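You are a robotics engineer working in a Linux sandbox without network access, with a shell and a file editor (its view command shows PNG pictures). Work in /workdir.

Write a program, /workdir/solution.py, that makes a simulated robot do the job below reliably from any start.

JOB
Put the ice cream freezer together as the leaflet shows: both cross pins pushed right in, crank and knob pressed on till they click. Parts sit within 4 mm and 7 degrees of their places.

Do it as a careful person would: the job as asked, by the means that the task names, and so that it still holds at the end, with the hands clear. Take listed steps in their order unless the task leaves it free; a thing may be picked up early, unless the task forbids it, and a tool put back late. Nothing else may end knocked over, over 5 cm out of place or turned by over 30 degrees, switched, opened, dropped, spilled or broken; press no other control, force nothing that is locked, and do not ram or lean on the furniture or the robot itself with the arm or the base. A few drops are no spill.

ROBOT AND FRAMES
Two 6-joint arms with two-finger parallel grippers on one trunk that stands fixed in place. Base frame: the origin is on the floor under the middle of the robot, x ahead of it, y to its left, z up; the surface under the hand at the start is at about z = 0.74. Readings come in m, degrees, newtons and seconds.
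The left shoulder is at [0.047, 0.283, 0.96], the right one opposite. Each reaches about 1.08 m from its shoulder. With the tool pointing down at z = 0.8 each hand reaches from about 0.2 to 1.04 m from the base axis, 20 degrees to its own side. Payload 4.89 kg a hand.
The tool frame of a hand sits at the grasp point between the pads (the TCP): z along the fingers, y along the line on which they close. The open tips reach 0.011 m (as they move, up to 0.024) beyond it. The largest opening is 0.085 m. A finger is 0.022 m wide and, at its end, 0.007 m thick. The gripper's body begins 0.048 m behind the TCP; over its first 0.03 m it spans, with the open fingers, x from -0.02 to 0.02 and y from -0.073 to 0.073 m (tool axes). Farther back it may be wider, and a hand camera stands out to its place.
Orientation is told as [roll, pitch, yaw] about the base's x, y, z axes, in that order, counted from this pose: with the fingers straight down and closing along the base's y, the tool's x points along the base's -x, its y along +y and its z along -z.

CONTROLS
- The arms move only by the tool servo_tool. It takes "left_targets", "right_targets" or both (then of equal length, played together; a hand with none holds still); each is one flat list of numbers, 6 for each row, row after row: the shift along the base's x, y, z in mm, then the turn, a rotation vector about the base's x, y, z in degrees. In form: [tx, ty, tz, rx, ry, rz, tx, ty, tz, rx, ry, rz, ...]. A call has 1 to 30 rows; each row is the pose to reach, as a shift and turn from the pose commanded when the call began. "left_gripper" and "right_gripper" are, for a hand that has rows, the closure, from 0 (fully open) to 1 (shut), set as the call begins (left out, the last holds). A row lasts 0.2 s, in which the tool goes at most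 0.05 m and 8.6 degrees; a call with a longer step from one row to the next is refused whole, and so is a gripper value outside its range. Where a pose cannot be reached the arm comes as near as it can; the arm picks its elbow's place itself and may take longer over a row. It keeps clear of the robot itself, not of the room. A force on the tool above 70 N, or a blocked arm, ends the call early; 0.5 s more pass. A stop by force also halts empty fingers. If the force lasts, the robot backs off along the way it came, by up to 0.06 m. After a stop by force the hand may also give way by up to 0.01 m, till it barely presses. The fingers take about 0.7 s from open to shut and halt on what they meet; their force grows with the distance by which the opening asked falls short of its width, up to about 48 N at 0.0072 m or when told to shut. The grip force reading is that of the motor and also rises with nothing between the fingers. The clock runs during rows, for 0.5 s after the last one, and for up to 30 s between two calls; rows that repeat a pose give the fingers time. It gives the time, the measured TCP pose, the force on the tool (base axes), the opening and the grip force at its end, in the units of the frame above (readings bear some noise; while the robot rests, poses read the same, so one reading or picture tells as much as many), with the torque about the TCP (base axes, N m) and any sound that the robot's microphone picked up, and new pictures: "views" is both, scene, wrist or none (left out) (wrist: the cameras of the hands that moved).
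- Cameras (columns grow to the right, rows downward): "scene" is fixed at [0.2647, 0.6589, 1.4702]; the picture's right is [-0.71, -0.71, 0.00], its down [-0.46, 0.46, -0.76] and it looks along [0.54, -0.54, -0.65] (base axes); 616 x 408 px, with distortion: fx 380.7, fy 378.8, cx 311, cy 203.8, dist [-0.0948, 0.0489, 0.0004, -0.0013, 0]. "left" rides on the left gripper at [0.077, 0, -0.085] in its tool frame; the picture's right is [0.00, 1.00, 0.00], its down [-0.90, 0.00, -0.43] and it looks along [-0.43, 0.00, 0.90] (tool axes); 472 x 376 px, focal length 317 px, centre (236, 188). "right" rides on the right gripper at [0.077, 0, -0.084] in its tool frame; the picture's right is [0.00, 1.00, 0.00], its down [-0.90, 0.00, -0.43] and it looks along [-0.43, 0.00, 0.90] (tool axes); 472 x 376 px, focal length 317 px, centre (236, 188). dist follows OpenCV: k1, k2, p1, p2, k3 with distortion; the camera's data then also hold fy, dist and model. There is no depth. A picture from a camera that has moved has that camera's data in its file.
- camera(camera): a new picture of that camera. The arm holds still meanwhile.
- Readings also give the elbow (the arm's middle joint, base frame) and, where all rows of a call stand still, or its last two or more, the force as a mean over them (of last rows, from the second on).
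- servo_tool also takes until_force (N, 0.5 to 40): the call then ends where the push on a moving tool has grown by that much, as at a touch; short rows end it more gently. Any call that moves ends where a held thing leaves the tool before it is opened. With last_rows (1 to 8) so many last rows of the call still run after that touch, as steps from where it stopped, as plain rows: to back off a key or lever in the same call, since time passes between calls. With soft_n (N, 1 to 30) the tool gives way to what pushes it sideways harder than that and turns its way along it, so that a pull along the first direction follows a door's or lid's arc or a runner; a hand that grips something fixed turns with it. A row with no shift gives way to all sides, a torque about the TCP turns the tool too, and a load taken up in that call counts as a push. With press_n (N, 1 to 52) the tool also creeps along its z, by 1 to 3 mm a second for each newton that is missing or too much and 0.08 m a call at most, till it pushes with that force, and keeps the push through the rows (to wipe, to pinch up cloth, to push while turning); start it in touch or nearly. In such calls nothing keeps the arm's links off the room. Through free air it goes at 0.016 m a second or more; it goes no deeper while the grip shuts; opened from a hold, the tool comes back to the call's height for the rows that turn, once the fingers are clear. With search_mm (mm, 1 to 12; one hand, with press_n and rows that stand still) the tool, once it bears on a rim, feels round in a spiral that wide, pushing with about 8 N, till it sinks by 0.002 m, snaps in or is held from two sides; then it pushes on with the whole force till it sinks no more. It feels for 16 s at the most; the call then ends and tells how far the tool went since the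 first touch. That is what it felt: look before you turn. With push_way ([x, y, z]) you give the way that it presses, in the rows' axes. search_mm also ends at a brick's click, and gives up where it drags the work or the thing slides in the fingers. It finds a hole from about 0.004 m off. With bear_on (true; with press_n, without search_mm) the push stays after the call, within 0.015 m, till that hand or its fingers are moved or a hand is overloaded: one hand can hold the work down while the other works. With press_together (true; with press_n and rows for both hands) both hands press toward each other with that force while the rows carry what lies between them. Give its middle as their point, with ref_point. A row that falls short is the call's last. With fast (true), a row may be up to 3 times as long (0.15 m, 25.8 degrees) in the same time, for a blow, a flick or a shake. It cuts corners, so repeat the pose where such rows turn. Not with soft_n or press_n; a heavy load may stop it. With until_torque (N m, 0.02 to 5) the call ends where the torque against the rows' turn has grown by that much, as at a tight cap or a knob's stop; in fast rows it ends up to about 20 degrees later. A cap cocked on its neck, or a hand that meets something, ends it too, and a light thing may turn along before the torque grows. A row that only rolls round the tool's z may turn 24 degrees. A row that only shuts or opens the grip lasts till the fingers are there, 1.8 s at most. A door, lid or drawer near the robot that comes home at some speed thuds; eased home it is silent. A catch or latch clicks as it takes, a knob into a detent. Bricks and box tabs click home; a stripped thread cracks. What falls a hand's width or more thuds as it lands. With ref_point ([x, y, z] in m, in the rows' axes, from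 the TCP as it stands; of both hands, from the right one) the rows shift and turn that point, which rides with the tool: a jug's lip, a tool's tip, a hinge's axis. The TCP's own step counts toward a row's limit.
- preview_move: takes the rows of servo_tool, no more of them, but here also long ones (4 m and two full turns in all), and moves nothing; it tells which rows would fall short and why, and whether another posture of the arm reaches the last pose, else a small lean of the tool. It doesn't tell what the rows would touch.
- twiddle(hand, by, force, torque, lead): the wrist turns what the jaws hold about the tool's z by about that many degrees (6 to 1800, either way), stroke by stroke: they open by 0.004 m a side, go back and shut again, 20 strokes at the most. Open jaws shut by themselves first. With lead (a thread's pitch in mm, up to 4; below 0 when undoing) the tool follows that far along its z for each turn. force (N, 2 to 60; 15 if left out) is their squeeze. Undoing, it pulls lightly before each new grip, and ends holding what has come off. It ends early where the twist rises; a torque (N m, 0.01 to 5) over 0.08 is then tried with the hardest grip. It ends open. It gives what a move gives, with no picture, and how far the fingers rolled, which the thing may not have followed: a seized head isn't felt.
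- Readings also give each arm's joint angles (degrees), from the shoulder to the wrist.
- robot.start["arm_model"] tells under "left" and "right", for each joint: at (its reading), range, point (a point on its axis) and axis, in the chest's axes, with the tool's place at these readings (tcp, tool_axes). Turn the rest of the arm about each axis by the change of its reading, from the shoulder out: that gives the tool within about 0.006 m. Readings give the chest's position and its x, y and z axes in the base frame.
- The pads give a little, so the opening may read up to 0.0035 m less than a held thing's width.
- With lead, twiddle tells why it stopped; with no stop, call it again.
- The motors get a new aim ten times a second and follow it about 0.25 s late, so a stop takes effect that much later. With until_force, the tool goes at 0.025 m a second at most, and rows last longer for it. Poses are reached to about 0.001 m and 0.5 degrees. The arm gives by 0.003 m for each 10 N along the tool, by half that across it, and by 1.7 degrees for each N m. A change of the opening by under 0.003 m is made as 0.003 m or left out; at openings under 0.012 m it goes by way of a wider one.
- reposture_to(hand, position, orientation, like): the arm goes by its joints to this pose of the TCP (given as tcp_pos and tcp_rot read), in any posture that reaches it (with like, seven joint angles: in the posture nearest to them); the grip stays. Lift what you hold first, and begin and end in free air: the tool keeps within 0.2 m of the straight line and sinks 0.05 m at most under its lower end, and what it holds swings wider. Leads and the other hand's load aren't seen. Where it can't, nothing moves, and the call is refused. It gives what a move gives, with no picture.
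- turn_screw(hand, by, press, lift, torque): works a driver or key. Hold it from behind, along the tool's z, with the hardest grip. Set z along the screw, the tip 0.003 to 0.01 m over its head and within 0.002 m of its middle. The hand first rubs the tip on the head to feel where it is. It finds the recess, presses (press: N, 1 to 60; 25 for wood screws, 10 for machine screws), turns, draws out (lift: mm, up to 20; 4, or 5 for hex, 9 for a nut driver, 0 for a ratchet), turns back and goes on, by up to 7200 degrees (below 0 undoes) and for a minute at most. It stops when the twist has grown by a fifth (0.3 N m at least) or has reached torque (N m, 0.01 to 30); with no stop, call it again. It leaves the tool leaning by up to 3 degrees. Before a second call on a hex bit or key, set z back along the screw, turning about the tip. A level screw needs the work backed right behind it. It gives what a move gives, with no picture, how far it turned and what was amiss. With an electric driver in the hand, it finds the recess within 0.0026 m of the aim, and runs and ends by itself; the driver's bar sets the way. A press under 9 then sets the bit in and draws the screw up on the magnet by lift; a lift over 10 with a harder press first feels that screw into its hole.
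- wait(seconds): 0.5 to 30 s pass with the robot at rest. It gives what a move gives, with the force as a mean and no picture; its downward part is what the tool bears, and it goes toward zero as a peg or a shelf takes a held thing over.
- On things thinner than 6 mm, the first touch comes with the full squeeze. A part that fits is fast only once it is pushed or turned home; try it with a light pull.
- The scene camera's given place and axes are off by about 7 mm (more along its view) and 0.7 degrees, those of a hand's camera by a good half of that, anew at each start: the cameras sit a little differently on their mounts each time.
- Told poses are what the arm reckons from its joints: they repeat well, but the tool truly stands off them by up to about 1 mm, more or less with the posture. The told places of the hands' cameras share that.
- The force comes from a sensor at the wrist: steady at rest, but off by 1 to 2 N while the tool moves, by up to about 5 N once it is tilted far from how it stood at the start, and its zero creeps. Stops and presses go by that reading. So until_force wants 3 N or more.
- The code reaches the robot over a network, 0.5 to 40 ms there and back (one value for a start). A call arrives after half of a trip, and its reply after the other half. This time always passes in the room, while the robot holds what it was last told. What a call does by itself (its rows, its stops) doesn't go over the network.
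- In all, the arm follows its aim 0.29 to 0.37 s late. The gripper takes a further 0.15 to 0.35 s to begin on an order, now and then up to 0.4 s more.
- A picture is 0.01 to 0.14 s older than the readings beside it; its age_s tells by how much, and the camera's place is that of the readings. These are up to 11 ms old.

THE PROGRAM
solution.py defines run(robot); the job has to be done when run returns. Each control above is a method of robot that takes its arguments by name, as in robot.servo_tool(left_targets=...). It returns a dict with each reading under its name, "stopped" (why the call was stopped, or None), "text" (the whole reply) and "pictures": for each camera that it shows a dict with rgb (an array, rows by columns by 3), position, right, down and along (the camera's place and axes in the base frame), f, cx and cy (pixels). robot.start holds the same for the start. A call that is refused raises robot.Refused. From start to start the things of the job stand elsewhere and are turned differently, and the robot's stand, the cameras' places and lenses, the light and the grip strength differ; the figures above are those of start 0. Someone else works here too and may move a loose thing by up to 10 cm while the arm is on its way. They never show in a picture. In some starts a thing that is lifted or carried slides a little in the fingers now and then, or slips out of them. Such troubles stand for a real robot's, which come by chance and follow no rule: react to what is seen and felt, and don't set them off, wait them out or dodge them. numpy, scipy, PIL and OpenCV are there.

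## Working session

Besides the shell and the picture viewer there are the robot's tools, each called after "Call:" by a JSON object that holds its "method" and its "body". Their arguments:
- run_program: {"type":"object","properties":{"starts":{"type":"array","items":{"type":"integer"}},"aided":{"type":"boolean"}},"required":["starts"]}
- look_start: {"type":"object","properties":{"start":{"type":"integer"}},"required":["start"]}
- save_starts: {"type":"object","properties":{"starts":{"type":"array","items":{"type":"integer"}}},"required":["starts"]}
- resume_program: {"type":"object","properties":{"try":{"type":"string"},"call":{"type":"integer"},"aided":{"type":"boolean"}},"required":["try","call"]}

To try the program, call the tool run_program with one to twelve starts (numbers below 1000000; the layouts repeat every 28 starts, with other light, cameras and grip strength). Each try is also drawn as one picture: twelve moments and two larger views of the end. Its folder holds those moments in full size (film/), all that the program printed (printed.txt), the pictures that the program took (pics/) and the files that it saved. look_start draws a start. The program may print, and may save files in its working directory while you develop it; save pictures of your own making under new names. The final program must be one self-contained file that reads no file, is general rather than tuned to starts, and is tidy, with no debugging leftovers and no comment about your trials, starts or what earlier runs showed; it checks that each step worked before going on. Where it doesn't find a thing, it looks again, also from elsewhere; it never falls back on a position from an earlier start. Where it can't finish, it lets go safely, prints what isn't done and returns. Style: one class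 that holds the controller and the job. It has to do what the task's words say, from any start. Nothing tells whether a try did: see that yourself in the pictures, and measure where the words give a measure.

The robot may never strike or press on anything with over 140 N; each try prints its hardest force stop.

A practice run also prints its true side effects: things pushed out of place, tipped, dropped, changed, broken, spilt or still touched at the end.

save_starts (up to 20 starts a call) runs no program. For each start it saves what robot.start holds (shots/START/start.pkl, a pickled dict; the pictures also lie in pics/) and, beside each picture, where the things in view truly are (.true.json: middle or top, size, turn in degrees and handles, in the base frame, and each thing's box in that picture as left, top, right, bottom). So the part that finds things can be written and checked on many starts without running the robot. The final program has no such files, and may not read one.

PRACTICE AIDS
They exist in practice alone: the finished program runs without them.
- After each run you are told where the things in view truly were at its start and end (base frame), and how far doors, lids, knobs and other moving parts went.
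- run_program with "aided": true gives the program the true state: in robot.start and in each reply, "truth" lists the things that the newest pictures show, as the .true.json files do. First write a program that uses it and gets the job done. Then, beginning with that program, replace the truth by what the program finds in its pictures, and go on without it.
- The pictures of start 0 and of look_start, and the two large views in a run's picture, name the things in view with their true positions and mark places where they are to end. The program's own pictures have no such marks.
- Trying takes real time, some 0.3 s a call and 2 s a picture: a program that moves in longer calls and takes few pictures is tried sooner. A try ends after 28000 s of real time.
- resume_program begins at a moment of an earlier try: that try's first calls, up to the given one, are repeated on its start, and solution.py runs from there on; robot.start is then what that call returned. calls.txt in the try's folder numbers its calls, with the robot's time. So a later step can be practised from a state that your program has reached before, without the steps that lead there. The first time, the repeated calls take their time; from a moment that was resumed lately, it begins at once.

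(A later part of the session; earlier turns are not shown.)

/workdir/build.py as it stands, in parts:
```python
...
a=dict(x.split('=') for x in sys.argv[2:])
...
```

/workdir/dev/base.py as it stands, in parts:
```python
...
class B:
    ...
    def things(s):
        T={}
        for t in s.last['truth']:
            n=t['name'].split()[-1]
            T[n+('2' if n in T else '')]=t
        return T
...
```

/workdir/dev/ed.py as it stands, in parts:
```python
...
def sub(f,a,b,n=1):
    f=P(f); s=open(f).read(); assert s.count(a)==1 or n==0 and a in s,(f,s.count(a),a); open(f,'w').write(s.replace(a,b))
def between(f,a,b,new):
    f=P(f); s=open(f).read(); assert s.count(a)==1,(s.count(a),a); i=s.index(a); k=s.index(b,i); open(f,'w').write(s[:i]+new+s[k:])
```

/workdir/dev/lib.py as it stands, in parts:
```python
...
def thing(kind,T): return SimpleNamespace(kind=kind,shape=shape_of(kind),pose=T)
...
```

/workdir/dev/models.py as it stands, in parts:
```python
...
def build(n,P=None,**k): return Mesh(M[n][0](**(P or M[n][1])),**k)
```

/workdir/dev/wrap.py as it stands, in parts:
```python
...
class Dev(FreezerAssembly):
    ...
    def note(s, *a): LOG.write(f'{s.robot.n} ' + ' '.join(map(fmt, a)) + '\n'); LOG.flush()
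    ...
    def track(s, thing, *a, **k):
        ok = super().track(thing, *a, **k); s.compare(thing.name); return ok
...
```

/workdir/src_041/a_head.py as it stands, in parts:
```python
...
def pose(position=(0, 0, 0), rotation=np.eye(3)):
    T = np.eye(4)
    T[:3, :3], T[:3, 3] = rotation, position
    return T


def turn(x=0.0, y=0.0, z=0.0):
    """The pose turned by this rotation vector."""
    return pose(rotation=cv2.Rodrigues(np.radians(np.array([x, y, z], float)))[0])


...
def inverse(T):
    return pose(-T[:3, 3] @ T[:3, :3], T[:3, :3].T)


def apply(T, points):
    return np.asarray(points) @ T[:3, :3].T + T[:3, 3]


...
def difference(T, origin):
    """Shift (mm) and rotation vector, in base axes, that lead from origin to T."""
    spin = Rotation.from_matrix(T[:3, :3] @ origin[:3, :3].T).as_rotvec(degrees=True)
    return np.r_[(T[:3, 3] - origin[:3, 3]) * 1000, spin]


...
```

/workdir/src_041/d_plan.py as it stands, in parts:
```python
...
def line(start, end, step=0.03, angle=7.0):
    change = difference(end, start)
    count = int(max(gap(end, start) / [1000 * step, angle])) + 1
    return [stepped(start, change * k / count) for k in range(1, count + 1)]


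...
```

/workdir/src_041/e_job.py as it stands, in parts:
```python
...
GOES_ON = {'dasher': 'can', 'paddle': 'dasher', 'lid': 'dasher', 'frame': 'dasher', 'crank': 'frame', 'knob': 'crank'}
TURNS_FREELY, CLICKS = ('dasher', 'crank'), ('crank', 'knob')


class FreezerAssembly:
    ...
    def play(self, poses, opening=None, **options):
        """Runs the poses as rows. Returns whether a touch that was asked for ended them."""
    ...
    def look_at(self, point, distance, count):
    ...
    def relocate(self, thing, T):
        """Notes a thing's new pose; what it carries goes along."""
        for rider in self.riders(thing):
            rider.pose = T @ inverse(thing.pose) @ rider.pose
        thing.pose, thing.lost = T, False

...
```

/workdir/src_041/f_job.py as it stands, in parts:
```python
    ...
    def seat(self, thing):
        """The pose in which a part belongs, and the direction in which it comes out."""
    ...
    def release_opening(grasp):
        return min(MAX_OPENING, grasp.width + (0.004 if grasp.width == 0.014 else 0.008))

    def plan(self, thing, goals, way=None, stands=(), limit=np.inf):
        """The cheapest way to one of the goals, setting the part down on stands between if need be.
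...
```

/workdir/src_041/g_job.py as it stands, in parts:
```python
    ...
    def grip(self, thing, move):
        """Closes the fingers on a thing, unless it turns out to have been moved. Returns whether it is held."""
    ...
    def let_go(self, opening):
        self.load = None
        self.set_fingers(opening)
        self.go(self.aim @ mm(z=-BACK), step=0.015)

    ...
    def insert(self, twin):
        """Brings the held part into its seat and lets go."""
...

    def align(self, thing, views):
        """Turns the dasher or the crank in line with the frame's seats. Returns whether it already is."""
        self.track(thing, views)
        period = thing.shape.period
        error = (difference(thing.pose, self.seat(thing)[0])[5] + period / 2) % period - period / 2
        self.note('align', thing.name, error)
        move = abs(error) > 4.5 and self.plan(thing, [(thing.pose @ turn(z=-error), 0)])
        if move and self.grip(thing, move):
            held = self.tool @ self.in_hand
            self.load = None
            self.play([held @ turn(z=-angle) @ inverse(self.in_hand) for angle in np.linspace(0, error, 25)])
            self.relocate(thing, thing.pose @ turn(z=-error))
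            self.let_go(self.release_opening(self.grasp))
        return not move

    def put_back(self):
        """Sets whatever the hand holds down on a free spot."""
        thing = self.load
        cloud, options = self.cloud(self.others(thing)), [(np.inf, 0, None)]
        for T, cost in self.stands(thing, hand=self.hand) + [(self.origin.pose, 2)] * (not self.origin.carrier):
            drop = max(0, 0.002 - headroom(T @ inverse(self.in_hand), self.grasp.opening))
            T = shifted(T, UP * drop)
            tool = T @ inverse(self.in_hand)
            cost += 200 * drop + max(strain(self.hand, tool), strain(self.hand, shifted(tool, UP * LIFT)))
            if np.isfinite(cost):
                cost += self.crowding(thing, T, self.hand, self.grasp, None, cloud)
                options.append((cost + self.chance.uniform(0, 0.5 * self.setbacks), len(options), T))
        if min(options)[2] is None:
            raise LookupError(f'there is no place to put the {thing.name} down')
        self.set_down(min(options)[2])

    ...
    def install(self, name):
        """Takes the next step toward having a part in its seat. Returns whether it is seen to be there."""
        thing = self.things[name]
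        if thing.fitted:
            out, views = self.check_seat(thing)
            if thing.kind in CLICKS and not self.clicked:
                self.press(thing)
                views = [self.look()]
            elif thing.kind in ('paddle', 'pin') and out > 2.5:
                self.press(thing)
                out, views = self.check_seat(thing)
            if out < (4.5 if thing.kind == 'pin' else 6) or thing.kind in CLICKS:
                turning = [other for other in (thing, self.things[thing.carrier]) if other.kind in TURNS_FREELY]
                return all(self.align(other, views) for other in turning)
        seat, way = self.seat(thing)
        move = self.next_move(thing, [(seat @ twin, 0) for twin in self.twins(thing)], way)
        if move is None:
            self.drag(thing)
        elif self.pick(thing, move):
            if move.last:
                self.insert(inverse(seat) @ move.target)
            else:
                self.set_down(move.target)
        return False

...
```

```bash
cd /workdir; cat src/f_job.py; cat build.py
```

```text
    def note(self, *args):
        pass

    # ---- planning

    def seat(self, thing):
        """The pose in which a part belongs, and the direction in which it comes out."""
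        tub, can, dasher, frame, crank = (self.things[name].pose for name in ('tub', 'can', 'dasher', 'frame', 'crank'))
        side = -1 if thing.name.endswith('1') else 1
        shaft = apply(dasher, [0, 0, 0.18])

        def on_axis(point, height):
            return pose((*point[:2], tub[2, 3] + height / 1000), tub[:3, :3])

        if thing.kind == 'pin':
            return tub @ mm(88.2 * side, -20.5, 166.3) @ turn(x=-90), -tub[:3, 1]
        return {'can': tub @ mm(z=14), 'dasher': on_axis(can[:3, 3], 18), 'paddle': dasher @ mm(23.2 * side, 0, 5),
                'lid': on_axis((shaft + can[:3, 3]) / 2, 122), 'frame': on_axis((shaft + tub[:3, 3]) / 2, 158),
                'crank': on_axis((shaft + frame[:3, 3]) / 2, 182.5), 'knob': crank @ mm(66, 0, 9)}[thing.kind], UP

    @staticmethod
    def twins(thing):
        """The turns that leave a part looking the same."""
        turns = [turn(z=angle) for angle in range(0, 360, thing.shape.period or 15)]
        return turns + [T @ mm(z=100) @ turn(x=180) for T in turns if thing.kind == 'paddle']

    def stands(self, thing, keep_clear=(), hand=None):
        """Ways to set a thing down on free spots of the table, each with a cost."""
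        shape = thing.shape
        spots, inset = self.table.spots[::3], self.table.inset[::3]
        reach = min(shape.radius, 0.108) if thing.kind == 'tub' else shape.radius
        cloud = self.cloud(self.others(thing) + list(keep_clear))
        room = cKDTree(cloud[:, :2]).query(spots)[0] - reach
        tall = cKDTree(cloud[cloud[:, 2] > TABLE + 0.06, :2]).query(spots)[0] - reach
        costs = (4 * np.linalg.norm(spots - thing.pose[:2, 3], axis=1) + abs(spots - [0.73, 0]) @ [8, 2]
                 + 1.5 * ramp(room, 0.05, 0.01) + 2 * ramp(tall, 0.12, 0.02) + ramp(inset - reach, 0.06, 0.01))
        if hand:
            costs += 10 * ramp(np.linalg.norm(spots - [0.06, 0.42 * SIDE[hand]], axis=1), 0.75, 0.95)
        costs[(room < 0.012) | (inset < min(reach, 0.085) + 0.015)] = np.inf
        stands = []
        for _ in range(8):
            best = costs.argmin()
            if np.isinf(costs[best]):
                break
            for rest, yaw in product(self.rests_for(thing), range(0, 360, 30)):
                T = turn(z=yaw) @ rest
                stands.append((shifted(T, np.r_[spots[best] - apply(T, shape.middle)[:2], TABLE]), costs[best]))
            costs[np.linalg.norm(spots - spots[best], axis=1) < 0.09] = np.inf
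        return stands

    def rests_for(self, thing):
        """The ways in which a thing may be set down: as it lies now, or the right way up."""
        now = max(thing.shape.rests, key=lambda rest: rest[2, :3] @ thing.pose[2, :3])
        rests = [now, thing.shape.rests[1 if thing.kind == 'knob' else 0]]
        if thing.kind == 'can' and now[2, 2] < -0.5:
            rests.append(thing.shape.rests[1])
        if thing.kind == 'paddle':
            return thing.shape.rests[:1]
        return rests[1:] if rests[0] is rests[1] else rests

    def crowding(self, thing, T, hand, grasp, way, cloud):
        """A cost for how near the hand comes to other things when it takes or leaves the part there."""
        tool = T @ grasp.pose
        if way is None:
            poses = [(tool @ mm(z=-back), grasp.opening) for back in np.linspace(0, BACK, 4)]
            poses.append((shifted(tool, UP * LIFT), grasp.width))
        else:
            free, _, short, _ = np.maximum(0, FITTINGS[thing.kind])
            poses = [(shifted(tool, way * short / 1000) @ mm(z=-back), self.release_opening(grasp))
                     for back in np.linspace(0, BACK, 5)]
            poses += [(shifted(tool, way * out / 1000), grasp.width) for out in np.linspace(short, free, 5)]
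        need, least = 0.003 if way is None else 0.001, ROOMY
        for place, opening in poses:
            least = min(least, hand_clearance(place, opening, cloud))
            if least < need:
                return np.inf
        if min(arm_clearance(hand, poses[k][0], cloud) for k in (0, 3)) < 0.005:
            return np.inf
        return 3 * ramp(least, 0.012, need) ** 2

    @staticmethod
    def release_opening(grasp):
        return min(MAX_OPENING, grasp.width + (0.004 if grasp.width == 0.014 else 0.008))

    def plan(self, thing, goals, way=None, stands=(), limit=np.inf):
        """The cheapest way to one of the goals, setting the part down on stands between if need be.

        Goals and stands are (pose, cost). Returns the first move: hand, grasp, target and whether that is a goal.
        """
        grasps, hands = grasps_of(thing.kind), list(SIDE)
        states = [thing.pose] + [T for T, _ in (*goals, *stands)]
        ends, stops = slice(1, 1 + len(goals)), slice(1 + len(goals), None)
        ways = [None] + [way] * len(goals) + [None] * len(stands)
        tools = np.array(states)[:, None] @ np.array([grasp.pose for grasp in grasps])
        widths = np.array([grasp.width for grasp in grasps])
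        costs = np.full((len(states), len(hands), len(grasps)), np.inf)
        for s, width in product(range(len(states)), np.unique(widths)):
            usable = np.flatnonzero((widths == width) & (tools[s, :, 2, 2] < -0.3))
            usable = usable[headroom(tools[s, usable], width) > 0.001]
            here, out = tools[s, usable], tools[s, usable]
            out[:, :3, 3] += UP * LIFT if ways[s] is None else way * FITTINGS[thing.kind][0] / 1000
            for h, hand in enumerate(hands):
                costs[s, h, usable] = np.max([strain(hand, T) for T in (here, out, here @ mm(z=-BACK))], 0)
        costs[0] += [grasp.cost for grasp in grasps] + self.chance.uniform(0, 0.5 * self.setbacks, costs[0].shape)
        costs[0, hands.index(self.hand)] -= 0.3
        costs[stops] += [grasp.cost / 2 for grasp in grasps]
        costs[ends] += np.reshape([cost for _, cost in goals], (-1, 1, 1))
        costs[ends, :, [way is not None and not grasp.final for grasp in grasps]] = np.inf
        costs = costs.reshape(len(states), -1)
        prints = tools[..., :3, :].reshape(len(states), len(grasps), 12) @ np.sqrt(np.arange(2, 14)) + widths
        prints = np.hstack([prints + 10 * h for h in range(len(hands))]) + [[20 * (w is None)] for w in ways]
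        tolls = np.array([4 + cost for _, cost in stands])
        unchecked = np.isfinite(costs)
        clouds = [self.cloud(self.others(thing))] * len(states)
        if thing.kind == 'paddle' and way is not None:
            clouds[ends] = [self.cloud(self.others(thing, self.things['dasher']))] * len(goals)
        while True:
            levels = [(costs[ends].min(0), costs[ends].argmin(0) + 1, None)]
            for _ in range(3 if len(stands) else 0):
                onward = costs[stops] + levels[-1][0]
                via = costs[stops] + (onward.min(1) + tolls)[:, None]
                levels.append((via.min(0), via.argmin(0) + stops.start, onward.argmin(1)))
            totals = costs[0] + np.array([level[0] for level in levels])
            depth, choice = np.unravel_index(totals.argmin(), totals.shape)
            if not totals[depth, choice] < limit:
                return None
            steps, state = [], 0
            for _, targets, onward in levels[depth::-1]:
                steps += [(state, choice), (targets[choice], choice)]
                state = targets[choice]
                choice = None if onward is None else onward[state - stops.start]
            if not any(unchecked[step] for step in steps):
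                h, g = divmod(steps[0][1], len(grasps))
                self.note('plan', thing.name, depth, totals.min(), hands[h], tools[0, g], tools[steps[1][0], g])
                return SimpleNamespace(hand=hands[h], grasp=grasps[g], target=states[steps[1][0]], last=depth == 0)
            for state, choice in steps:
                h, g = divmod(choice, len(grasps))
                if not suits(grasps[g], thing.shape):
                    costs[:, g::len(grasps)] = np.inf
                elif unchecked[state, choice]:
                    same = abs(prints - prints[state, choice]) < 1e-7
                    costs[same] += self.crowding(thing, states[state], hands[h], grasps[g], ways[state], clouds[state])
                    unchecked[same] = False

    def next_move(self, thing, goals, way=None):
        return self.plan(thing, goals, way, limit=6) or self.plan(thing, goals, way, self.stands(thing))

    def poke(self, thing, spot, way, shift=np.zeros(3)):
        """The hand and pose with which the shut fingertips bear on a spot of a thing, against the way."""
        cloud, options = self.cloud(self.others(thing)), []
        for hand, yaw, tilt in product(SIDE, range(-180, 180, 15), range(-45, 46, 15)):
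            tool = tool_pose(spot, yaw, tilt)
            edge = -11 * np.sign(np.round(tool[:3, 0] @ way, 3))
            tool = tool @ mm(-edge, 0, -1000 * fingertip(0))
            poses = [tool, shifted(tool, way * 0.02), shifted(tool, UP * 0.03), shifted(tool, shift)]
            cost = strain(hand, np.array(poses)).max() + (hand != self.hand) + 10 * abs(tool[:3, 1] @ way)
            options.append((cost, len(options), hand, poses))
        for cost, _, hand, poses in sorted(options):
            if np.isfinite(cost) and all(min(hand_clearance(T, 0, cloud), arm_clearance(hand, T, cloud),
                                             headroom(T, 0)) > 0.002 for T in poses):
                return hand, poses[0]
        raise RuntimeError(f'the fingers cannot get at the {thing.name}')

    def work_site(self):
        """Where the tub should stand, label toward the robot, and what is in the way there."""
        tub = self.things['tub']
        places = np.vstack([grid((0.70, 0.83), (-0.16, 0.161), 0.01), tub.pose[:2, 3]])
        costs = ((places[:, 0] - 0.735) / 0.04) ** 2 + (places[:, 1] / 0.07) ** 2
        costs[self.table.inset[cKDTree(self.table.spots).query(places)[1]] < 0.1] = np.inf
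        gaps = {}
        for thing in self.others(tub):
            tree = cKDTree(self.cloud([thing])[:, :2])
            gaps[thing.name] = room = np.min([tree.query(places + [0, y])[0] - r
                                              for y, r in ((0, 0.09), (0.088, 0.026), (-0.088, 0.026))], 0)
            fixed = thing.kind in ('leaflet', 'holder', 'paddle')
            costs += np.where(room < 0.025, 1000 if fixed else 3, 2.5 * ramp(room, 0.09, 0.025))
        stays = tub.pose[1, 0] < -cos(12) and costs[-1] < costs.min() + 1 and min(g[-1] for g in gaps.values()) >= 0.025
        best = -1 if stays else costs[:-1].argmin()
        site = tub.pose if stays else pose((*places[best], TABLE)) @ turn(z=-90)
        return site, [self.things[name] for name, room in gaps.items() if room[best] < 0.025]
import glob,sys,re
src=[open(f).read().strip('\n') for f in sorted(glob.glob('/workdir/src/*.py'))]
text=''
for s in src: text+=('' if not text else '\n\n' if s.startswith('    ') else '\n\n\n')+s
text+='\n'
a=dict(x.split('=') for x in sys.argv[2:])
if sys.argv[1]=='dev':
    text+=f"RESUME={a.get('resume') and '/workdir/'+a['resume']!r}\nSTOP={a.get('stop')!r}\n"+open('/workdir/dev/wrap.py').read()
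else:
    text=text.replace('    def note(self, *args):\n        pass\n\n','')
    text=re.sub(r'^ *self\.note\(.*\)\n','',text,flags=re.M).replace(", rgb=picture['rgb']",'')
compile(text,'solution.py','exec'); open('/workdir/solution.py','w').write(text); print(text.count('\n'),'lines')
```

```bash
cd /workdir; grep -h -B1 -E "align dasher" runs/039_*/log.txt runs/040_*/log.txt | grep "track dasher" | awk '{print $4,$5}' | sort -n | head -12; echo; grep -h "align dasher" runs/039_*/log.txt runs/040_*/log.txt | awk '{printf "%s ", $4}'; echo; grep -h "seated pin" runs/039_*/log.txt runs/040_*/log.txt | cut -c1-120 | head -80; sed -n 1,80p dev/wrap.py
```

```text
0.73 0.74
0.76 0.22
0.77 0.59
0.77 0.67
0.78 0.66
0.79 0.25
0.81 0.23
0.81 0.37
0.81 0.63
0.82 0.21
0.82 0.25
0.82 0.79

-0.11 0.18 -1.22 0.24 0.59 -0.22 -0.32 0.92 1.33 0.14 0.02 -0.56 0.04 1.32 -1.02 0.06 1.47 -0.01 0.20 0.89 0.40 -0.23 -1.35 -1.05 -0.14 0.16 0.06 0.12 0.71 -0.12 -0.33 0.85 -1.28 0.30 0.06 1.43 0.27 0.99 -1.01 0.21 -0.06 -0.55 0.08 -0.35 -1.93 0.10 -0.67 0.72 0.02 0.29 -0.37 0.37 1.47 0.79 
200 seated pin 1 1.00 0.65 1.25 | err [-0.8 -0.2 0.3] y-90 t2 z897
229 seated pin 2 0.97 0.65 1.34 | err [-0.1 -0.2 0.2] y-90 t2 z896
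332 seated pin 1 0.97 0.73 1.29 | err [-1.2 0.3 0.1] y-90 t2 z896
332 seated pin 2 0.95 0.73 2.56 | err [-1.1 -0.1 0.0] y-90 t3 z896
204 seated pin 1 0.98 0.65 1.23 | err [-0.5 0.9 0.1] y-90 t2 z897
227 seated pin 2 0.99 0.65 1.27 | err [-0.2 1.1 0.0] y-91 t2 z897
288 seated pin 1 0.95 0.73 1.69 | err [-1.8 -0.5 -0.1] y-90 t2 z896
288 seated pin 2 0.93 0.73 1.63 | err [-1.6 -0.3 0.3] y-91 t2 z897
216 seated pin 1 0.99 0.65 2.01 | err [-0.1 -0.2 -0.0] y-90 t2 z897
260 seated pin 2 0.95 0.65 0.76 | err [-0.8 0.2 -0.2] y-90 t2 z897
354 seated pin 1 0.94 0.73 3.13 | err [-3.4 -1.6 -0.1] y-89 t2 z896
354 seated pin 2 0.91 0.73 2.47 | err [-3.6 0.7 0.0] y-90 t2 z896
204 seated pin 1 0.97 0.66 0.70 | err [-1.0 0.4 -0.1] y-90 t2 z897
232 seated pin 2 0.95 0.40 -0.29 | err [1.1 0.9 0.0] y-90 t2 z897
353 seated pin 1 0.93 0.73 1.16 | err [-3.5 -2.3 -0.4] y-89 t2 z897
353 seated pin 2 0.90 0.73 1.81 | err [-3.5 -0.6 -0.1] y-90 t2 z896
238 seated pin 1 0.97 0.65 0.88 | err [-1.3 -0.2 -0.2] y-90 t2 z897
261 seated pin 2 0.96 0.47 1.87 | err [-1.0 -0.3 0.1] y-90 t2 z896
358 seated pin 1 0.97 0.73 1.91 | err [-2.0 -0.5 -0.1] y-90 t2 z897
358 seated pin 2 0.96 0.73 3.59 | err [-2.1 0.1 0.1] y-90 t2 z896
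234 seated pin 1 0.80 0.43 -0.13 | err [1.6 0.8 0.6] y-91 t2 z897
259 seated pin 2 0.99 0.65 0.75 | err [0.2 0.4 -0.0] y-90 t2 z897
355 seated pin 1 0.93 0.73 1.48 | err [-1.0 0.9 0.0] y-91 t2 z897
355 seated pin 2 0.95 0.73 1.14 | err [-1.0 1.2 -0.1] y-90 t3 z896
216 seated pin 1 0.99 0.66 0.80 | err [-0.2 -0.4 0.0] y-91 t2 z897
241 seated pin 2 0.98 0.66 1.09 | err [0.2 0.3 -0.2] y-91 t2 z897
319 seated pin 1 0.93 0.73 0.85 | err [-0.7 1.0 -0.1] y-91 t2 z896
319 seated pin 2 0.92 0.73 2.39 | err [-0.4 1.4 0.2] y-91 t2 z897
227 seated pin 1 0.97 0.65 1.09 | err [-0.4 -1.0 -0.0] y-90 t2 z897
267 seated pin 2 0.99 0.65 0.62 | err [-0.5 0.8 -0.6] y-90 t2 z896
377 seated pin 1 0.97 0.73 2.57 | err [-1.9 -0.7 0.0] y-90 t2 z896
377 seated pin 2 0.97 0.73 1.77 | err [-1.8 -0.2 0.2] y-90 t2 z896
245 seated pin 1 0.87 0.40 0.10 | err [0.9 -0.5 0.0] y-89 t2 z897
268 seated pin 2 0.92 0.65 1.79 | err [0.9 0.1 -0.2] y-89 t2 z896
380 seated pin 1 0.98 0.73 1.81 | err [-2.9 -0.7 0.0] y-89 t2 z896
380 seated pin 2 0.97 0.73 2.78 | err [-2.5 0.1 0.2] y-89 t2 z896
227 seated pin 1 0.99 0.66 0.65 | err [-0.1 0.3 -0.1] y-90 t2 z897
250 seated pin 2 0.98 0.66 1.52 | err [0.2 0.2 0.1] y-90 t2 z896
352 seated pin 1 0.89 0.73 0.79 | err [-0.9 0.1 -0.0] y-90 t2 z896
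352 seated pin 2 0.95 0.73 2.44 | err [-1.1 1.5 -0.3] y-90 t3 z896
216 seated pin 1 0.99 0.66 1.11 | err [-0.6 0.2 0.3] y-90 t2 z897
238 seated pin 2 0.99 0.65 1.87 | err [0.4 0.1 0.2] y-90 t2 z897
350 seated pin 1 0.99 0.73 1.22 | err [-1.8 -0.5 -0.0] y-90 t3 z896
350 seated pin 2 0.94 0.73 2.79 | err [-1.6 0.7 0.1] y-90 t2 z897
203 seated pin 1 0.99 0.67 1.16 | err [-2.0 0.1 0.1] y-90 t2 z897
226 seated pin 2 0.99 0.43 1.46 | err [-1.5 0.4 0.2] y-90 t2 z896
351 seated pin 1 0.96 0.73 1.58 | err [0.0 0.0 -0.1] y-90 t2 z897
351 seated pin 2 0.95 0.73 2.52 | err [-0.7 0.8 0.1] y-90 t2 z896
204 seated pin 1 0.98 0.65 0.85 | err [0.6 0.5 -0.2] y-90 t2 z897
227 seated pin 2 0.94 0.65 1.70 | err [-0.1 -0.2 -0.2] y-90 t2 z897
307 seated pin 1 0.92 0.73 1.34 | err [-0.8 0.6 -0.1] y-91 t15 z894
307 seated pin 2 0.94 0.73 3.20 | err [-0.9 0.7 -0.1] y-90 t2 z897
201 seated pin 1 0.97 0.66 0.89 | err [-0.9 0.8 -0.2] y-90 t2 z897
224 seated pin 2 0.92 0.66 0.81 | err [0.1 0.5 -0.3] y-89 t2 z897
419 seated pin 1 0.98 0.73 1.27 | err [-3.0 -0.5 0.1] y-90 t2 z896
419 seated pin 2 0.97 0.73 1.52 | err [-2.2 -0.2 0.1] y-89 t2 z896
241 seated pin 1 0.99 0.43 0.95 | err [1.6 0.1 -0.3] y-90 t2 z896
264 seated pin 2 0.96 0.66 1.30 | err [-0.2 0.1 -0.3] y-90 t2 z896
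376 seated pin 1 0.96 0.73 2.81 | err [-1.1 -0.6 0.0] y-90 t2 z896
376 seated pin 2 0.96 0.73 2.07 | err [-1.3 0.7 0.1] y-90 t2 z896
218 seated pin 1 1.00 0.65 1.27 | err [-0.1 0.2 0.1] y-91 t2 z897
241 seated pin 2 0.96 0.44 0.95 | err [-0.9 -0.1 0.0] y-90 t2 z897
342 seated pin 1 0.96 0.73 2.29 | err [-2.4 -0.3 -0.1] y-90 t2 z896
342 seated pin 2 0.95 0.73 2.88 | err [-2.0 1.0 -0.1] y-90 t3 z896
258 seated pin 1 0.96 0.40 -0.05 | err [-0.8 -1.0 0.4] y-90 t2 z897
281 seated pin 2 0.95 0.65 0.96 | err [0.0 0.3 -0.1] y-90 t2 z897
347 seated pin 1 0.98 0.73 1.88 | err [-1.4 -0.1 -0.1] y-90 t2 z897
347 seated pin 2 0.95 0.73 2.05 | err [-1.7 0.7 -0.1] y-90 t2 z896
236 seated pin 1 0.88 0.43 -0.04 | err [0.4 0.6 0.3] y-90 t2 z897
259 seated pin 2 0.78 0.65 1.58 | err [-0.7 -0.9 -0.0] y-89 t15 z894
376 seated pin 1 0.94 0.73 2.99 | err [-4.0 -1.2 -0.1] y-89 t2 z896
376 seated pin 2 0.85 0.73 2.17 | err [-4.2 -0.4 -0.1] y-89 t15 z894


# ======== DEV WRAPPER ========
import pickle, time, traceback, os
np.set_printoptions(precision=2, suppress=True, linewidth=220)
LOG = open('log.txt', 'w')
def rpy(T): return Rotation.from_matrix(T[:3, :3] @ DOWN[:3, :3].T).as_euler('xyz', degrees=True)
def fmt(a):
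    if isinstance(a, np.ndarray) and a.shape == (4, 4):
        return f'<{a[0,3]*1000:.0f} {a[1,3]*1000:.0f} {a[2,3]*1000:.0f} lean{np.degrees(np.arccos(min(1,abs(a[2,2])))):.0f} yaw{rpy(a)[2]:.0f}>'
    if isinstance(a, np.ndarray): return '[' + ' '.join(f'{x:.1f}' if abs(a).max() > 1 or len(a) > 2 else f'{x:.2f}' for x in a) + ']'
    if isinstance(a, (float, np.floating)): return f'{a:.2f}'
    return str(a)
class Proxy:
    def __init__(s, r, n): s.r = r; s.n = n; s.start = r.start; s.Refused = r.Refused; s.job = None; s.truth = None; s.pics = 0; s.t = 0
    def __getattr__(s, name):
        def call(**k):
            s.job.flush()
            out = getattr(s.r, name)(**k); s.n += 1; h = s.job.hand
            if 'truth' in out and out.get('pictures'): s.truth = out['truth']
            if name != 'camera':
                s.t = out['t']
                rows = len(k.get(h + '_targets', ())) // 6
                opts = {a: b for a, b in k.items() if 'targets' not in a and a != 'push_way'}
                known = ('t', 'stopped', 'text', 'pictures', 'truth', 'stops so far', 'chest position', 'chest axes')
                extra = {a: b for a, b in out.items() if a not in known and not a.startswith(('left_', 'right_'))}
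                extra = {a: b for a, b in extra.items() if 'joints allow' not in a and 'stopped in' not in a}
                o = ' '.join(f"{a.split('_')[-1][0]}{b:.2f}" if isinstance(b, float) else f'{a[0]}{b}' for a, b in opts.items())
                v = lambda x, f: ' '.join(format(q, f) for q in x)
                stop = (out['stopped'] or '').split('):')[-1].split(';')[0].replace(' the force on the tool changed by as much as was asked', 'TOUCH')
                LOG.write(f"   [{s.n}] {h[0]}{rows} {o} p {v(np.array(out[h+'_tcp_pos'])*1000,'.1f')} r {v(out[h+'_tcp_rot'],'.0f')} F {v(out.get(h+'_mean force', out[h+'_wrist_force']),'.0f')} w{out[h+'_width']*1000:.1f}{' T'+v(out[h+'_torque'],'.2f') if 'press_n' in k else ''} {stop} {extra or ''}\n")
            else: s.pics += 1
            LOG.flush()
            return out
        return call
class Dev(FreezerAssembly):
    def snapshot(s): return {n: (t.pose.copy(), t.fitted, t.lost, t.carrier) for n, t in s.things.items()}
    def flush(s):
        if s.records and 'after' not in s.records[-1]: s.records[-1]['after'] = s.snapshot()
    def note(s, *a): LOG.write(f'{s.robot.n} ' + ' '.join(map(fmt, a)) + '\n'); LOG.flush()
    def look(s, *a, **k):
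        v = super().look(*a, **k)
        s.records.append(dict(call=s.robot.n, k=s.robot.pics, hand=v.hand, tool=v.tool, opening=v.opening, told=v.told, mounting=s.mounting[v.hand].copy(),
                              focal=v.focal, centre=v.centre, before=s.snapshot(), load=s.load and s.load.name, truth=s.robot.truth))
        return v
    def compare(s, *names):
        for name in names:
            t = s.things[name]; c = apply(t.pose, t.shape.corners); c = (c.min(0) + c.max(0)) / 2
            cands = [q for q in s.robot.truth or [] if q['name'].split()[-1] == t.kind]
            if cands:
                q = min(cands, key=lambda q: np.linalg.norm(q['centre'] - c))
                LOG.seek(LOG.tell() - 1); LOG.write(f" | err {fmt((c - q['centre']) * 1000)} y{q['yaw']:.0f} t{q['tilt']} z{q.get('foot_top_z')[0]*1000:.0f}\n")
    def track(s, thing, *a, **k):
        ok = super().track(thing, *a, **k); s.compare(thing.name); return ok
    def measure_load(s, *a, **k):
        r = super().measure_load(*a, **k); s.compare(s.load.name); return r
    def standing_out(s, thing, *a):
        r = super().standing_out(thing, *a); s.compare(thing.name); return r
    skip = None
    def persist(s, step, *a):
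        if s.skip is not None and s.skip != a: return
        s.skip = None; s.current = a
        state = {k: v for k, v in vars(s).items() if k not in ('robot', 'reading', 'records', 'things', 'load', 'grasp', 'origin', 'skip')}
        pickle.dump((state, s.snapshot(), s.robot.n), open(f'state_{s.robot.n}.pkl', 'wb'))
        s.note('=====', step.__name__, *a, 'call', s.robot.n, 'cpu', time.process_time())
        if STOP and STOP in a: raise LookupError('dev stop')
        def logged(*a):
            try: return step(*a)
            except Exception as e:
                s.note('!!!!', repr(e))
                if type(e) not in (RuntimeError, LookupError): traceback.print_exc()
                raise
        return super().persist(logged, *a)
    def take_stock(s):
        if not RESUME: return super().take_stock()
        state, snap, n = pickle.load(open(RESUME, 'rb')); vars(s).update(state); s.robot.n = n
        for name, (T, fitted, lost, carrier) in snap.items():
            s.add(name, T, carrier); vars(s.things[name]).update(fitted=fitted, lost=lost)
        s.skip = state['current']
        s.aim = s.tool
```

```bash
cd /workdir; grep -A12 "pressed pin" runs/03[5-9]_*/log.txt runs/04*/log.txt | grep -E "pressed pin|seated pin|track tub" | cut -c1-170 | head -70
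```

```text
runs/037_start76/log.txt:259 pressed pin 1 -0.87 False
runs/037_start76/log.txt-261 track tub 0.88 0.34 [1.4 0.9 0.2 0.0 0.0 -0.6] | err [-0.6 -1.0 0.0] y-92 t0 z740
runs/037_start76/log.txt-261 seated pin 1 0.00 0.00 -0.00 | err [-1.3 0.0 0.4] y90 t165 z895
runs/037_start76/log.txt:308 pressed pin 2 0.05 False
runs/037_start76/log.txt-310 track tub 0.86 0.30 [0.8 -0.7 -0.0 0.0 0.1 0.8] | err [-0.3 -0.3 0.0] y-90 t0 z740
runs/037_start76/log.txt-310 seated pin 2 0.00 0.00 0.05 | err [-0.7 0.1 0.1] y-90 t15 z895
runs/038_start76/log.txt:259 pressed pin 1 -0.28 False
runs/038_start76/log.txt-261 track tub 0.89 0.34 [0.4 0.2 0.2 -0.1 0.1 -0.5] | err [-0.2 -0.4 0.0] y-91 t0 z740
runs/038_start76/log.txt-261 seated pin 1 0.00 0.00 -0.00 | err [-0.2 -0.4 0.3] y90 t176 z896
runs/038_start76/log.txt-265 track tub 0.89 1.31 [0.3 0.5 -0.2 0.1 -0.1 -0.1] | err [-0.1 -0.2 -0.2] y-91 t0 z740
runs/038_start76/log.txt-265 seated pin 1 0.92 1.22 0.70 | err [-0.7 -0.6 0.1] y90 t176 z896
runs/038_start76/log.txt:290 pressed pin 2 0.15 False
runs/038_start76/log.txt-292 track tub 0.90 0.30 [0.2 -0.3 0.2 0.1 0.3 0.9] | err [-0.2 -0.6 0.1] y-90 t0 z740
runs/038_start76/log.txt-292 seated pin 2 0.00 0.00 0.15 | err [-0.8 -1.6 0.2] y-89 t15 z895
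runs/038_start76/log.txt-296 track tub 0.89 1.39 [0.0 -0.7 -0.2 -0.3 -0.0 0.3] | err [-0.3 -0.6 -0.1] y-90 t0 z740
runs/038_start76/log.txt-296 seated pin 2 0.77 1.35 0.49 | err [-0.8 -1.7 0.4] y-89 t15 z895
```

```bash
cd /workdir; cat > /tmp/e.py <<'EOF'
import sys; sys.path.insert(0,'/workdir/dev')
from ed import *
sub('e',"""TURNS_FREELY, CLICKS = ('dasher', 'crank'), ('crank', 'knob')
""","""CLICKS = ('crank', 'knob')

# The parts that turn freely in their seats, and by how many degrees they may be out of line.
TURNS_FREELY = {'dasher': 4.5, 'crank': 2.2}
""")
between('g',"    def align(self, thing, views):","    def put_back(self):",'''    def askew(self, thing):
        """By how many degrees a fitted part is turned out of line."""
        period = thing.shape.period
        return (difference(thing.pose, self.seat(thing)[0])[5] + period / 2) % period - period / 2

    def align(self, thing, views):
        """Turns the dasher or the crank in line with the frame's seats. Returns whether it already is."""
        if not self.track(thing, views):
            self.track(thing, self.look_at(apply(thing.pose, thing.shape.middle), 0.28, 2))
        error = self.askew(thing)
        self.note('align', thing.name, error)
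        move = abs(error) > TURNS_FREELY[thing.kind] and self.plan(thing, [(thing.pose @ turn(z=-error), 0)])
        if move and self.grip(thing, move):
            error, held = self.askew(thing), self.tool @ self.in_hand
            self.note('turning', thing.name, error)
            self.load = None
            self.play([held @ turn(z=-angle) @ inverse(self.in_hand) for angle in np.linspace(0, error, 25)])
            self.relocate(thing, thing.pose @ turn(z=-error))
            self.let_go(self.release_opening(self.grasp))
        return not move

''')
sub('g',"elif thing.kind in ('paddle', 'pin') and out > 2.5:","elif out > {'paddle': 2.5, 'pin': 1.5}.get(thing.kind, np.inf):")
EOF
python /tmp/e.py; sed -n 80,200p dev/wrap.py; grep -n "crank" src/b_models.py src/d_plan.py
```

```text
        s.aim = s.tool
def run(robot):
    p = Proxy(robot, 0)
    if RESUME:
        p.start = dict(robot.start if 'left_tcp_pos' in robot.start else robot.wait(seconds=0.5))
        p.start['pictures'] = {h: dict(right=[1, 0, 0], down=[0, 1, 0], along=[0, 0, 1], position=[0, 0, 0]) for h in SIDE}
    j = Dev(p); p.job = j; j.records = []
    try: j.run()
    finally:
        j.flush(); pickle.dump(j.records, open('records.pkl', 'wb'))
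        print(f'calls {p.n} pics {p.pics} t {p.t:.0f} cpu {time.process_time():.0f} MB {__import__("resource").getrusage(0).ru_maxrss//1024}')
src/b_models.py:117:    if kind == 'crank':
src/d_plan.py:134:    if kind == 'crank':
```

```bash
cd /workdir; cat > /tmp/e.py <<'EOF'
import sys; sys.path.insert(0,'/workdir/dev')
from ed import *
sub('/workdir/build.py',"""STOP={a.get('stop')!r}\\n\"""","""STOP={a.get('stop')!r}\\nSKEW={a.get('skew')!r}\\n\"""")
sub('/workdir/dev/wrap.py',"    skip = None\n","""    skew = 0; forced = ()
    def seat(s, thing):
        T, way = super().seat(thing)
        return (T @ turn(z=s.skew) if thing.name == 'crank' else T), way
    def install(s, name):
        if SKEW and name == 'crank' and 'crank' not in s.forced:
            s.forced += ('crank',); k = int(abs(s.things['lid'].pose[0, 3]) * 1e7); s.skew = (5, -5, 8, -8)[k % 4]; s.when = ('crank', 'knob')[k // 4 % 2]
            s.note('SKEW', s.skew, s.when)
        return super().install(name)
    def align(s, thing, views):
        if s.skew and s.current == (s.when,): s.skew = 0
        return super().align(thing, views)
    def check_seat(s, thing):
        out, views = super().check_seat(thing)
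        if SKEW and thing.kind == 'pin' and thing.name not in s.forced:
            s.forced += (thing.name,); out = max(out, 1.6)
        return out, views
    skip = None
""")
EOF
python /tmp/e.py; python build.py dev skew=1; sed -n 110,135p src/b_models.py; sed -n 128,150p src/d_plan.py
```

```text
1996 lines
        return make_shape([hub] + twice(box(RED, (21.4, 99), (-10.7, 10.7), (0, 15.5)),
                                        box(RED, (84.4, 91.9), (-10.75, 10.75), (4.3, 11.7))),
                          (upright, inverted, turn(y=7.7) @ lying), 180, (0, 0, 16))
    if kind == 'pin':
        return make_shape([lathe(BRASS, [(0, -20), (9, -20), (9, 0), (0, 0)], 8, 0.5),
                           lathe(STEEL, [(2.7, 0), (2.7, 34.6), (0.9, 38), (0, 38)], 16)],
                          (lying, upright), 45, (0, 0, -10))
    if kind == 'crank':
        hub = [(5.2, 15), (5.2, 1.5), (6.7, 0), (12.7, 0), (12.7, 20), (8, 24), (0, 24)]
        return make_shape([lathe(RED, hub), box(RED, (11.2, 56.7), (-6, 6), (0.2, 8.6)),
                           lathe(RED, [(0, 0), (11, 0), (11, 9), (0, 9)], 24, at=mm(x=66)),
                           lathe(STEEL, [(3.8, 9), (3.8, 33), (0, 33)], 16, at=mm(x=66))],
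                          (upright, turn(y=1.5) @ lying, turn(y=1.5) @ turn(x=-90)), anchor=(0, 0, 10))
    if kind == 'knob':
        outline = [(4.2, 15), (4.2, 1.2), (5.4, 0), (11.2, 0), (11.2, 24.5), (14, 33.7), (12.3, 41), (5.6, 45), (0, 45)]
        return make_shape([lathe(BEECH, outline, 24)], (turn(x=84.8), upright), 0, (0, 0, 25))
    if kind == 'holder':
        return make_shape([box(WALNUT, (-29.5, 29.5), (-50, 50), (0, 14))]
                          + twice(box(WALNUT, (-12.6, 12.6), (19.5, 36.5), (14, 35.5))), period=180, anchor=(0, 0, 14))
    if kind == 'leaflet':
        # It faces the robot, give or take 60 degrees.
        return make_shape([box(PAPER, (-210, 210), (0, 3), (0, 305), turn(x=-30))],
                          [turn(z=-150)], 120, (0, 25, 43), 0.005)
    raise KeyError(kind)


                + [grasp for x in (-50, 50) for grasp in
                   grip_site((x, 0, 9), sides, 21.4, steep, (5,), cost=1, final=False)])
    if kind == 'pin':
        return ([grasp for rank, z in enumerate((-13, -16)) for grasp in
                 grip_site((0, 0, z), range(0, 360, 45), 16.6, every_lean, (5.5, 2), slack=18, cost=0.3 * rank)]
                + grip_site((0, 9, 0), sides, 58, every_lean, (5.5, 3), turn(x=90), slack=14, cost=2, final=False))
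    if kind == 'crank':
        return (grip_site((0, 0, 13), sides, 25.4, steep, (8, 4))
                + grip_site((0, 0, 13), (60, 75, 105, 120, 240, 255, 285, 300), 25.4, steep, (8, 4), cost=0.5)
                + [grasp for rank, z in enumerate((21.5, 23.5)) for grasp in
                   grip_site((0, 0, z), ends, 25.4, [a for a in every_lean if 30 <= abs(a) <= 110], (7.5, 4.5),
                             slack=16, cost=0.3 * rank, final=False)]
                + [grasp for side in (90, -90) for grasp in
                   grip_site((33, 0, 0), sides, 8.4, steep, (5,), mm(z=4.4) @ turn(x=side), cost=1, final=False)])
    if kind == 'knob':
        return (grip_site((0, 0, 33.7), round_about, 28, range(-20, 21, 10), (7, 4), slack=20)
                + grip_site((0, 0, 33.7), round_about, 28, [a for a in range(-90, 91, 10) if abs(a) > 20], (7, 4),
                            slack=20, final=False)
                + grip_site((0, 22.5, 0), sides, 45, every_lean, (6,), turn(x=90), slack=14, cost=2, final=False))
    raise KeyError(kind)


def suits(grasp, shape):
```

Call:
{"method": "run_program", "body": {"starts": [104,105,106,107,108,109], "aided": true}}

```text
start 104: the program ran to its end; ended at 730 s after 370 calls; force stops 0; side effects: none; picture: runs/043_start104/film.png
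truly, at the start (base frame, m): ice cream freezer tub middle [0.844, 0.001, 0.828], turned -113.0 degrees; cream can middle [0.694, 0.244, 0.798], turned -137.0 degrees; freezer dasher middle [0.872, 0.197, 0.831], turned -32.0 degrees; beech paddle middle [0.955, 0.309, 0.804], turned -63.0 degrees; beech paddle middle [1.005, 0.334, 0.804], turned -63.0 degrees; can lid middle [0.702, 0.389, 0.756], turned -122.0 degrees; crank frame middle [0.923, -0.287, 0.752], turned -86.0 degrees; cross pin middle [0.683, -0.072, 0.748], turned -176.0 degrees; cross pin middle [0.661, -0.147, 0.748], turned -79.0 degrees; freezer crank middle [0.835, -0.258, 0.752], turned -86.0 degrees; crank knob middle [0.655, -0.29, 0.753], turned 17.0 degrees
truly, at the end (base frame, m): ice cream freezer tub middle [0.761, 0.011, 0.828], turned -90.0 degrees; cream can middle [0.76, 0.012, 0.812], turned -121.0 degrees; freezer dasher middle [0.76, 0.013, 0.849], turned -90.0 degrees; can lid middle [0.76, 0.013, 0.878], turned 172.0 degrees; crank frame middle [0.76, 0.012, 0.91], turned 90.0 degrees; cross pin middle [0.749, -0.076, 0.906], turned -90.0 degrees; cross pin middle [0.749, 0.1, 0.906], turned -89.0 degrees; freezer crank middle [0.75, -0.268, 0.752], turned 1.0 degrees; crank knob middle [0.655, -0.29, 0.753], turned 17.0 degrees
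Trying again: the fingers missed the lid
Trying again: the crank slipped out
Stopped (the crank is nowhere in sight). Not done: crank, knob.
calls 370 pics 135 t 730 cpu 102 MB 323

start 105: the program ran to its end; ended at 701 s after 366 calls; force stops 0; side effects: none; picture: runs/043_start105/film.png
truly, at the start (base frame, m): ice cream freezer tub middle [0.836, 0.06, 0.828], turned -68.0 degrees; cream can middle [0.871, 0.299, 0.798], turned -33.0 degrees; freezer dasher middle [0.992, 0.276, 0.831], turned -122.0 degrees; beech paddle middle [0.806, 0.401, 0.804], turned -84.0 degrees; beech paddle middle [0.861, 0.407, 0.804], turned -84.0 degrees; can lid middle [0.751, 0.562, 0.756], turned 45.0 degrees; crank frame middle [0.929, -0.275, 0.752], turned -14.0 degrees; cross pin middle [0.668, -0.082, 0.748], turned -88.0 degrees; cross pin middle [0.668, -0.14, 0.748], turned -115.0 degrees; freezer crank middle [0.815, -0.164, 0.752], turned 135.0 degrees; crank knob middle [0.739, -0.303, 0.753], turned 88.0 degrees
truly, at the end (base frame, m): ice cream freezer tub middle [0.733, 0.061, 0.828], turned -90.0 degrees; cream can middle [0.734, 0.061, 0.812], turned -81.0 degrees; can lid middle [0.734, 0.061, 0.878], turned -7.0 degrees; crank frame middle [0.733, 0.061, 0.91], turned 90.0 degrees; cross pin middle [0.721, -0.027, 0.906], turned -90.0 degrees; cross pin middle [0.721, 0.148, 0.906], turned -88.0 degrees; freezer crank middle [0.733, 0.029, 0.939], turned -91.0 degrees; crank knob middle [0.732, -0.005, 0.954], turned -148.0 degrees
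The freezer is put together.
calls 366 pics 129 t 701 cpu 100 MB 243

start 106: the program ran to its end; ended at 330 s after 132 calls; force stops 0; side effects: none; picture: runs/043_start106/film.png
truly, at the start (base frame, m): ice cream freezer tub middle [0.789, -0.019, 0.828], turned -161.0 degrees; cream can middle [0.678, 0.177, 0.798], turned -156.0 degrees; freezer dasher middle [1.005, 0.143, 0.831], turned 59.0 degrees; beech paddle middle [0.828, 0.308, 0.804], turned -62.0 degrees; beech paddle middle [0.877, 0.334, 0.804], turned -62.0 degrees; can lid middle [1.052, 0.266, 0.756], turned 84.0 degrees; crank frame middle [0.895, -0.392, 0.752], turned 4.0 degrees; cross pin middle [0.773, -0.286, 0.748], turned -170.0 degrees; cross pin middle [0.78, -0.207, 0.748], turned 163.0 degrees; freezer crank middle [0.875, -0.217, 0.756], turned -125.0 degrees; crank knob middle [0.7, -0.232, 0.753], turned 102.0 degrees; paddle holder middle [0.853, 0.321, 0.758], turned -62.0 degrees
truly, at the end (base frame, m): ice cream freezer tub middle [0.752, 0.019, 0.828], turned -90.0 degrees; cream can middle [0.701, 0.209, 0.798], turned -135.0 degrees; freezer dasher middle [1.005, 0.143, 0.831], turned 59.0 degrees; beech paddle middle [0.828, 0.308, 0.804], turned -62.0 degrees; beech paddle middle [0.877, 0.334, 0.804], turned -62.0 degrees; can lid middle [1.052, 0.266, 0.756], turned 84.0 degrees; crank frame middle [0.895, -0.392, 0.752], turned 4.0 degrees; cross pin middle [0.773, -0.286, 0.748], turned -170.0 degrees; cross pin middle [0.78, -0.207, 0.748], turned 163.0 degrees; freezer crank middle [0.875, -0.217, 0.756], turned -125.0 degrees; crank knob middle [0.7, -0.232, 0.753], turned 102.0 degrees
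Trying again: the arm fell short
Trying again: the arm fell short
Trying again: the can slipped out
Trying again: the arm fell short
Trying again: the arm fell short
Trying again: the arm fell short
Trying again: the arm fell short
Trying again: the arm fell short
Trying again: the arm fell short
Stopped (too many attempts). Not done: can, dasher, paddle 1, paddle 2, lid, frame, pin 1, pin 2, crank, knob.
calls 132 pics 45 t 330 cpu 100 MB 243

start 107: the program ran to its end; ended at 752 s after 389 calls; force stops 0; side effects: none; picture: runs/043_start107/film.png
truly, at the start (base frame, m): ice cream freezer tub middle [0.843, -0.027, 0.828], turned -85.0 degrees; cream can middle [0.74, 0.176, 0.798], turned -176.0 degrees; freezer dasher middle [0.904, 0.15, 0.831], turned -117.0 degrees; beech paddle middle [0.813, 0.288, 0.804], turned -87.0 degrees; beech paddle middle [0.869, 0.292, 0.804], turned -87.0 degrees; can lid middle [0.678, 0.336, 0.756], turned 160.0 degrees; crank frame middle [0.92, -0.266, 0.752], turned -89.0 degrees; cross pin middle [0.7, -0.024, 0.748], turned 168.0 degrees; cross pin middle [0.75, -0.24, 0.748], turned -13.0 degrees; freezer crank middle [0.821, -0.267, 0.752], turned 97.0 degrees; crank knob middle [0.741, -0.403, 0.753], turned 72.0 degrees; paddle holder middle [0.841, 0.29, 0.758], turned -87.0 degrees
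truly, at the end (base frame, m): ice cream freezer tub middle [0.723, -0.019, 0.828], turned -90.0 degrees; cream can middle [0.723, -0.019, 0.812], turned -168.0 degrees; can lid middle [0.723, -0.019, 0.878], turned 128.0 degrees; crank frame middle [0.723, -0.019, 0.91], turned -90.0 degrees; cross pin middle [0.711, -0.107, 0.906], turned -89.0 degrees; cross pin middle [0.711, 0.069, 0.906], turned -88.0 degrees; freezer crank middle [0.723, -0.051, 0.939], turned -90.0 degrees; crank knob middle [0.723, -0.085, 0.954], turned -170.0 degrees
Trying again: the pin 2 slipped out
The freezer is put together.
calls 389 pics 133 t 752 cpu 110 MB 243

start 108: the program ran to its end; ended at 662 s after 344 calls; force stops 0; side effects: freezer grip on the floor; picture: runs/043_start108/film.png
truly, at the start (base frame, m): ice cream freezer tub middle [0.826, 0.037, 0.828], turned -89.0 degrees; cream can middle [0.778, 0.226, 0.798], turned 15.0 degrees; freezer dasher middle [0.959, 0.238, 0.831], turned 83.0 degrees; beech paddle middle [0.833, 0.357, 0.804], turned -65.0 degrees; beech paddle middle [0.884, 0.381, 0.804], turned -65.0 degrees; can lid middle [0.722, 0.402, 0.756], turned -176.0 degrees; crank frame middle [0.93, -0.261, 0.752], turned 110.0 degrees; cross pin middle [0.647, -0.137, 0.748], turned 163.0 degrees; cross pin middle [0.701, -0.256, 0.748], turned -70.0 degrees; freezer crank middle [0.777, -0.156, 0.752], turned 176.0 degrees; crank knob middle [0.777, -0.422, 0.753], turned 42.0 degrees
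truly, at the end (base frame, m): ice cream freezer tub middle [0.734, 0.06, 0.828], turned -89.0 degrees; cream can middle [0.735, 0.06, 0.812], turned -44.0 degrees; can lid middle [0.735, 0.06, 0.878], turned 152.0 degrees; crank frame middle [0.735, 0.06, 0.91], turned -89.0 degrees; cross pin middle [0.724, -0.028, 0.906], turned -89.0 degrees; cross pin middle [0.721, 0.148, 0.906], turned -88.0 degrees; freezer crank middle [0.736, 0.029, 0.939], turned -88.0 degrees; crank knob middle [0.541, -0.215, 0.013], turned -19.0 degrees
Trying again: the knob slipped out
The freezer is put together.
calls 344 pics 122 t 662 cpu 99 MB 244

start 109: the program ran to its end; ended at 872 s after 458 calls; force stops 0; side effects: none; picture: runs/043_start109/film.png
truly, at the start (base frame, m): ice cream freezer tub middle [0.8, -0.062, 0.828], turned -94.0 degrees; cream can middle [1.053, 0.131, 0.798], turned -22.0 degrees; freezer dasher middle [0.771, 0.108, 0.831], turned -159.0 degrees; beech paddle middle [0.879, 0.256, 0.804], turned -89.0 degrees; beech paddle middle [0.935, 0.257, 0.804], turned -89.0 degrees; can lid middle [0.701, 0.311, 0.756], turned -61.0 degrees; crank frame middle [0.873, -0.503, 0.752], turned 75.0 degrees; cross pin middle [0.694, -0.231, 0.748], turned 96.0 degrees; cross pin middle [0.692, -0.295, 0.748], turned -15.0 degrees; freezer crank middle [0.789, -0.268, 0.752], turned -132.0 degrees; crank knob middle [0.755, -0.351, 0.753], turned -9.0 degrees
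truly, at the end (base frame, m): ice cream freezer tub middle [0.732, 0.0, 0.828], turned -90.0 degrees; cream can middle [0.732, 0.0, 0.812], turned -69.0 degrees; can lid middle [0.732, 0.0, 0.878], turned -98.0 degrees; crank frame middle [0.731, -0.001, 0.91], turned -90.0 degrees; cross pin middle [0.719, -0.088, 0.906], turned -90.0 degrees; cross pin middle [0.721, 0.088, 0.906], turned 91.0 degrees; freezer crank middle [0.731, -0.033, 0.939], turned -91.0 degrees; crank knob middle [0.73, -0.067, 0.954], turned -23.0 degrees
Trying again: the pin 1 slipped out
Trying again: the pin 1 slipped out
The freezer is put together.
calls 458 pics 158 t 872 cpu 115 MB 243
```

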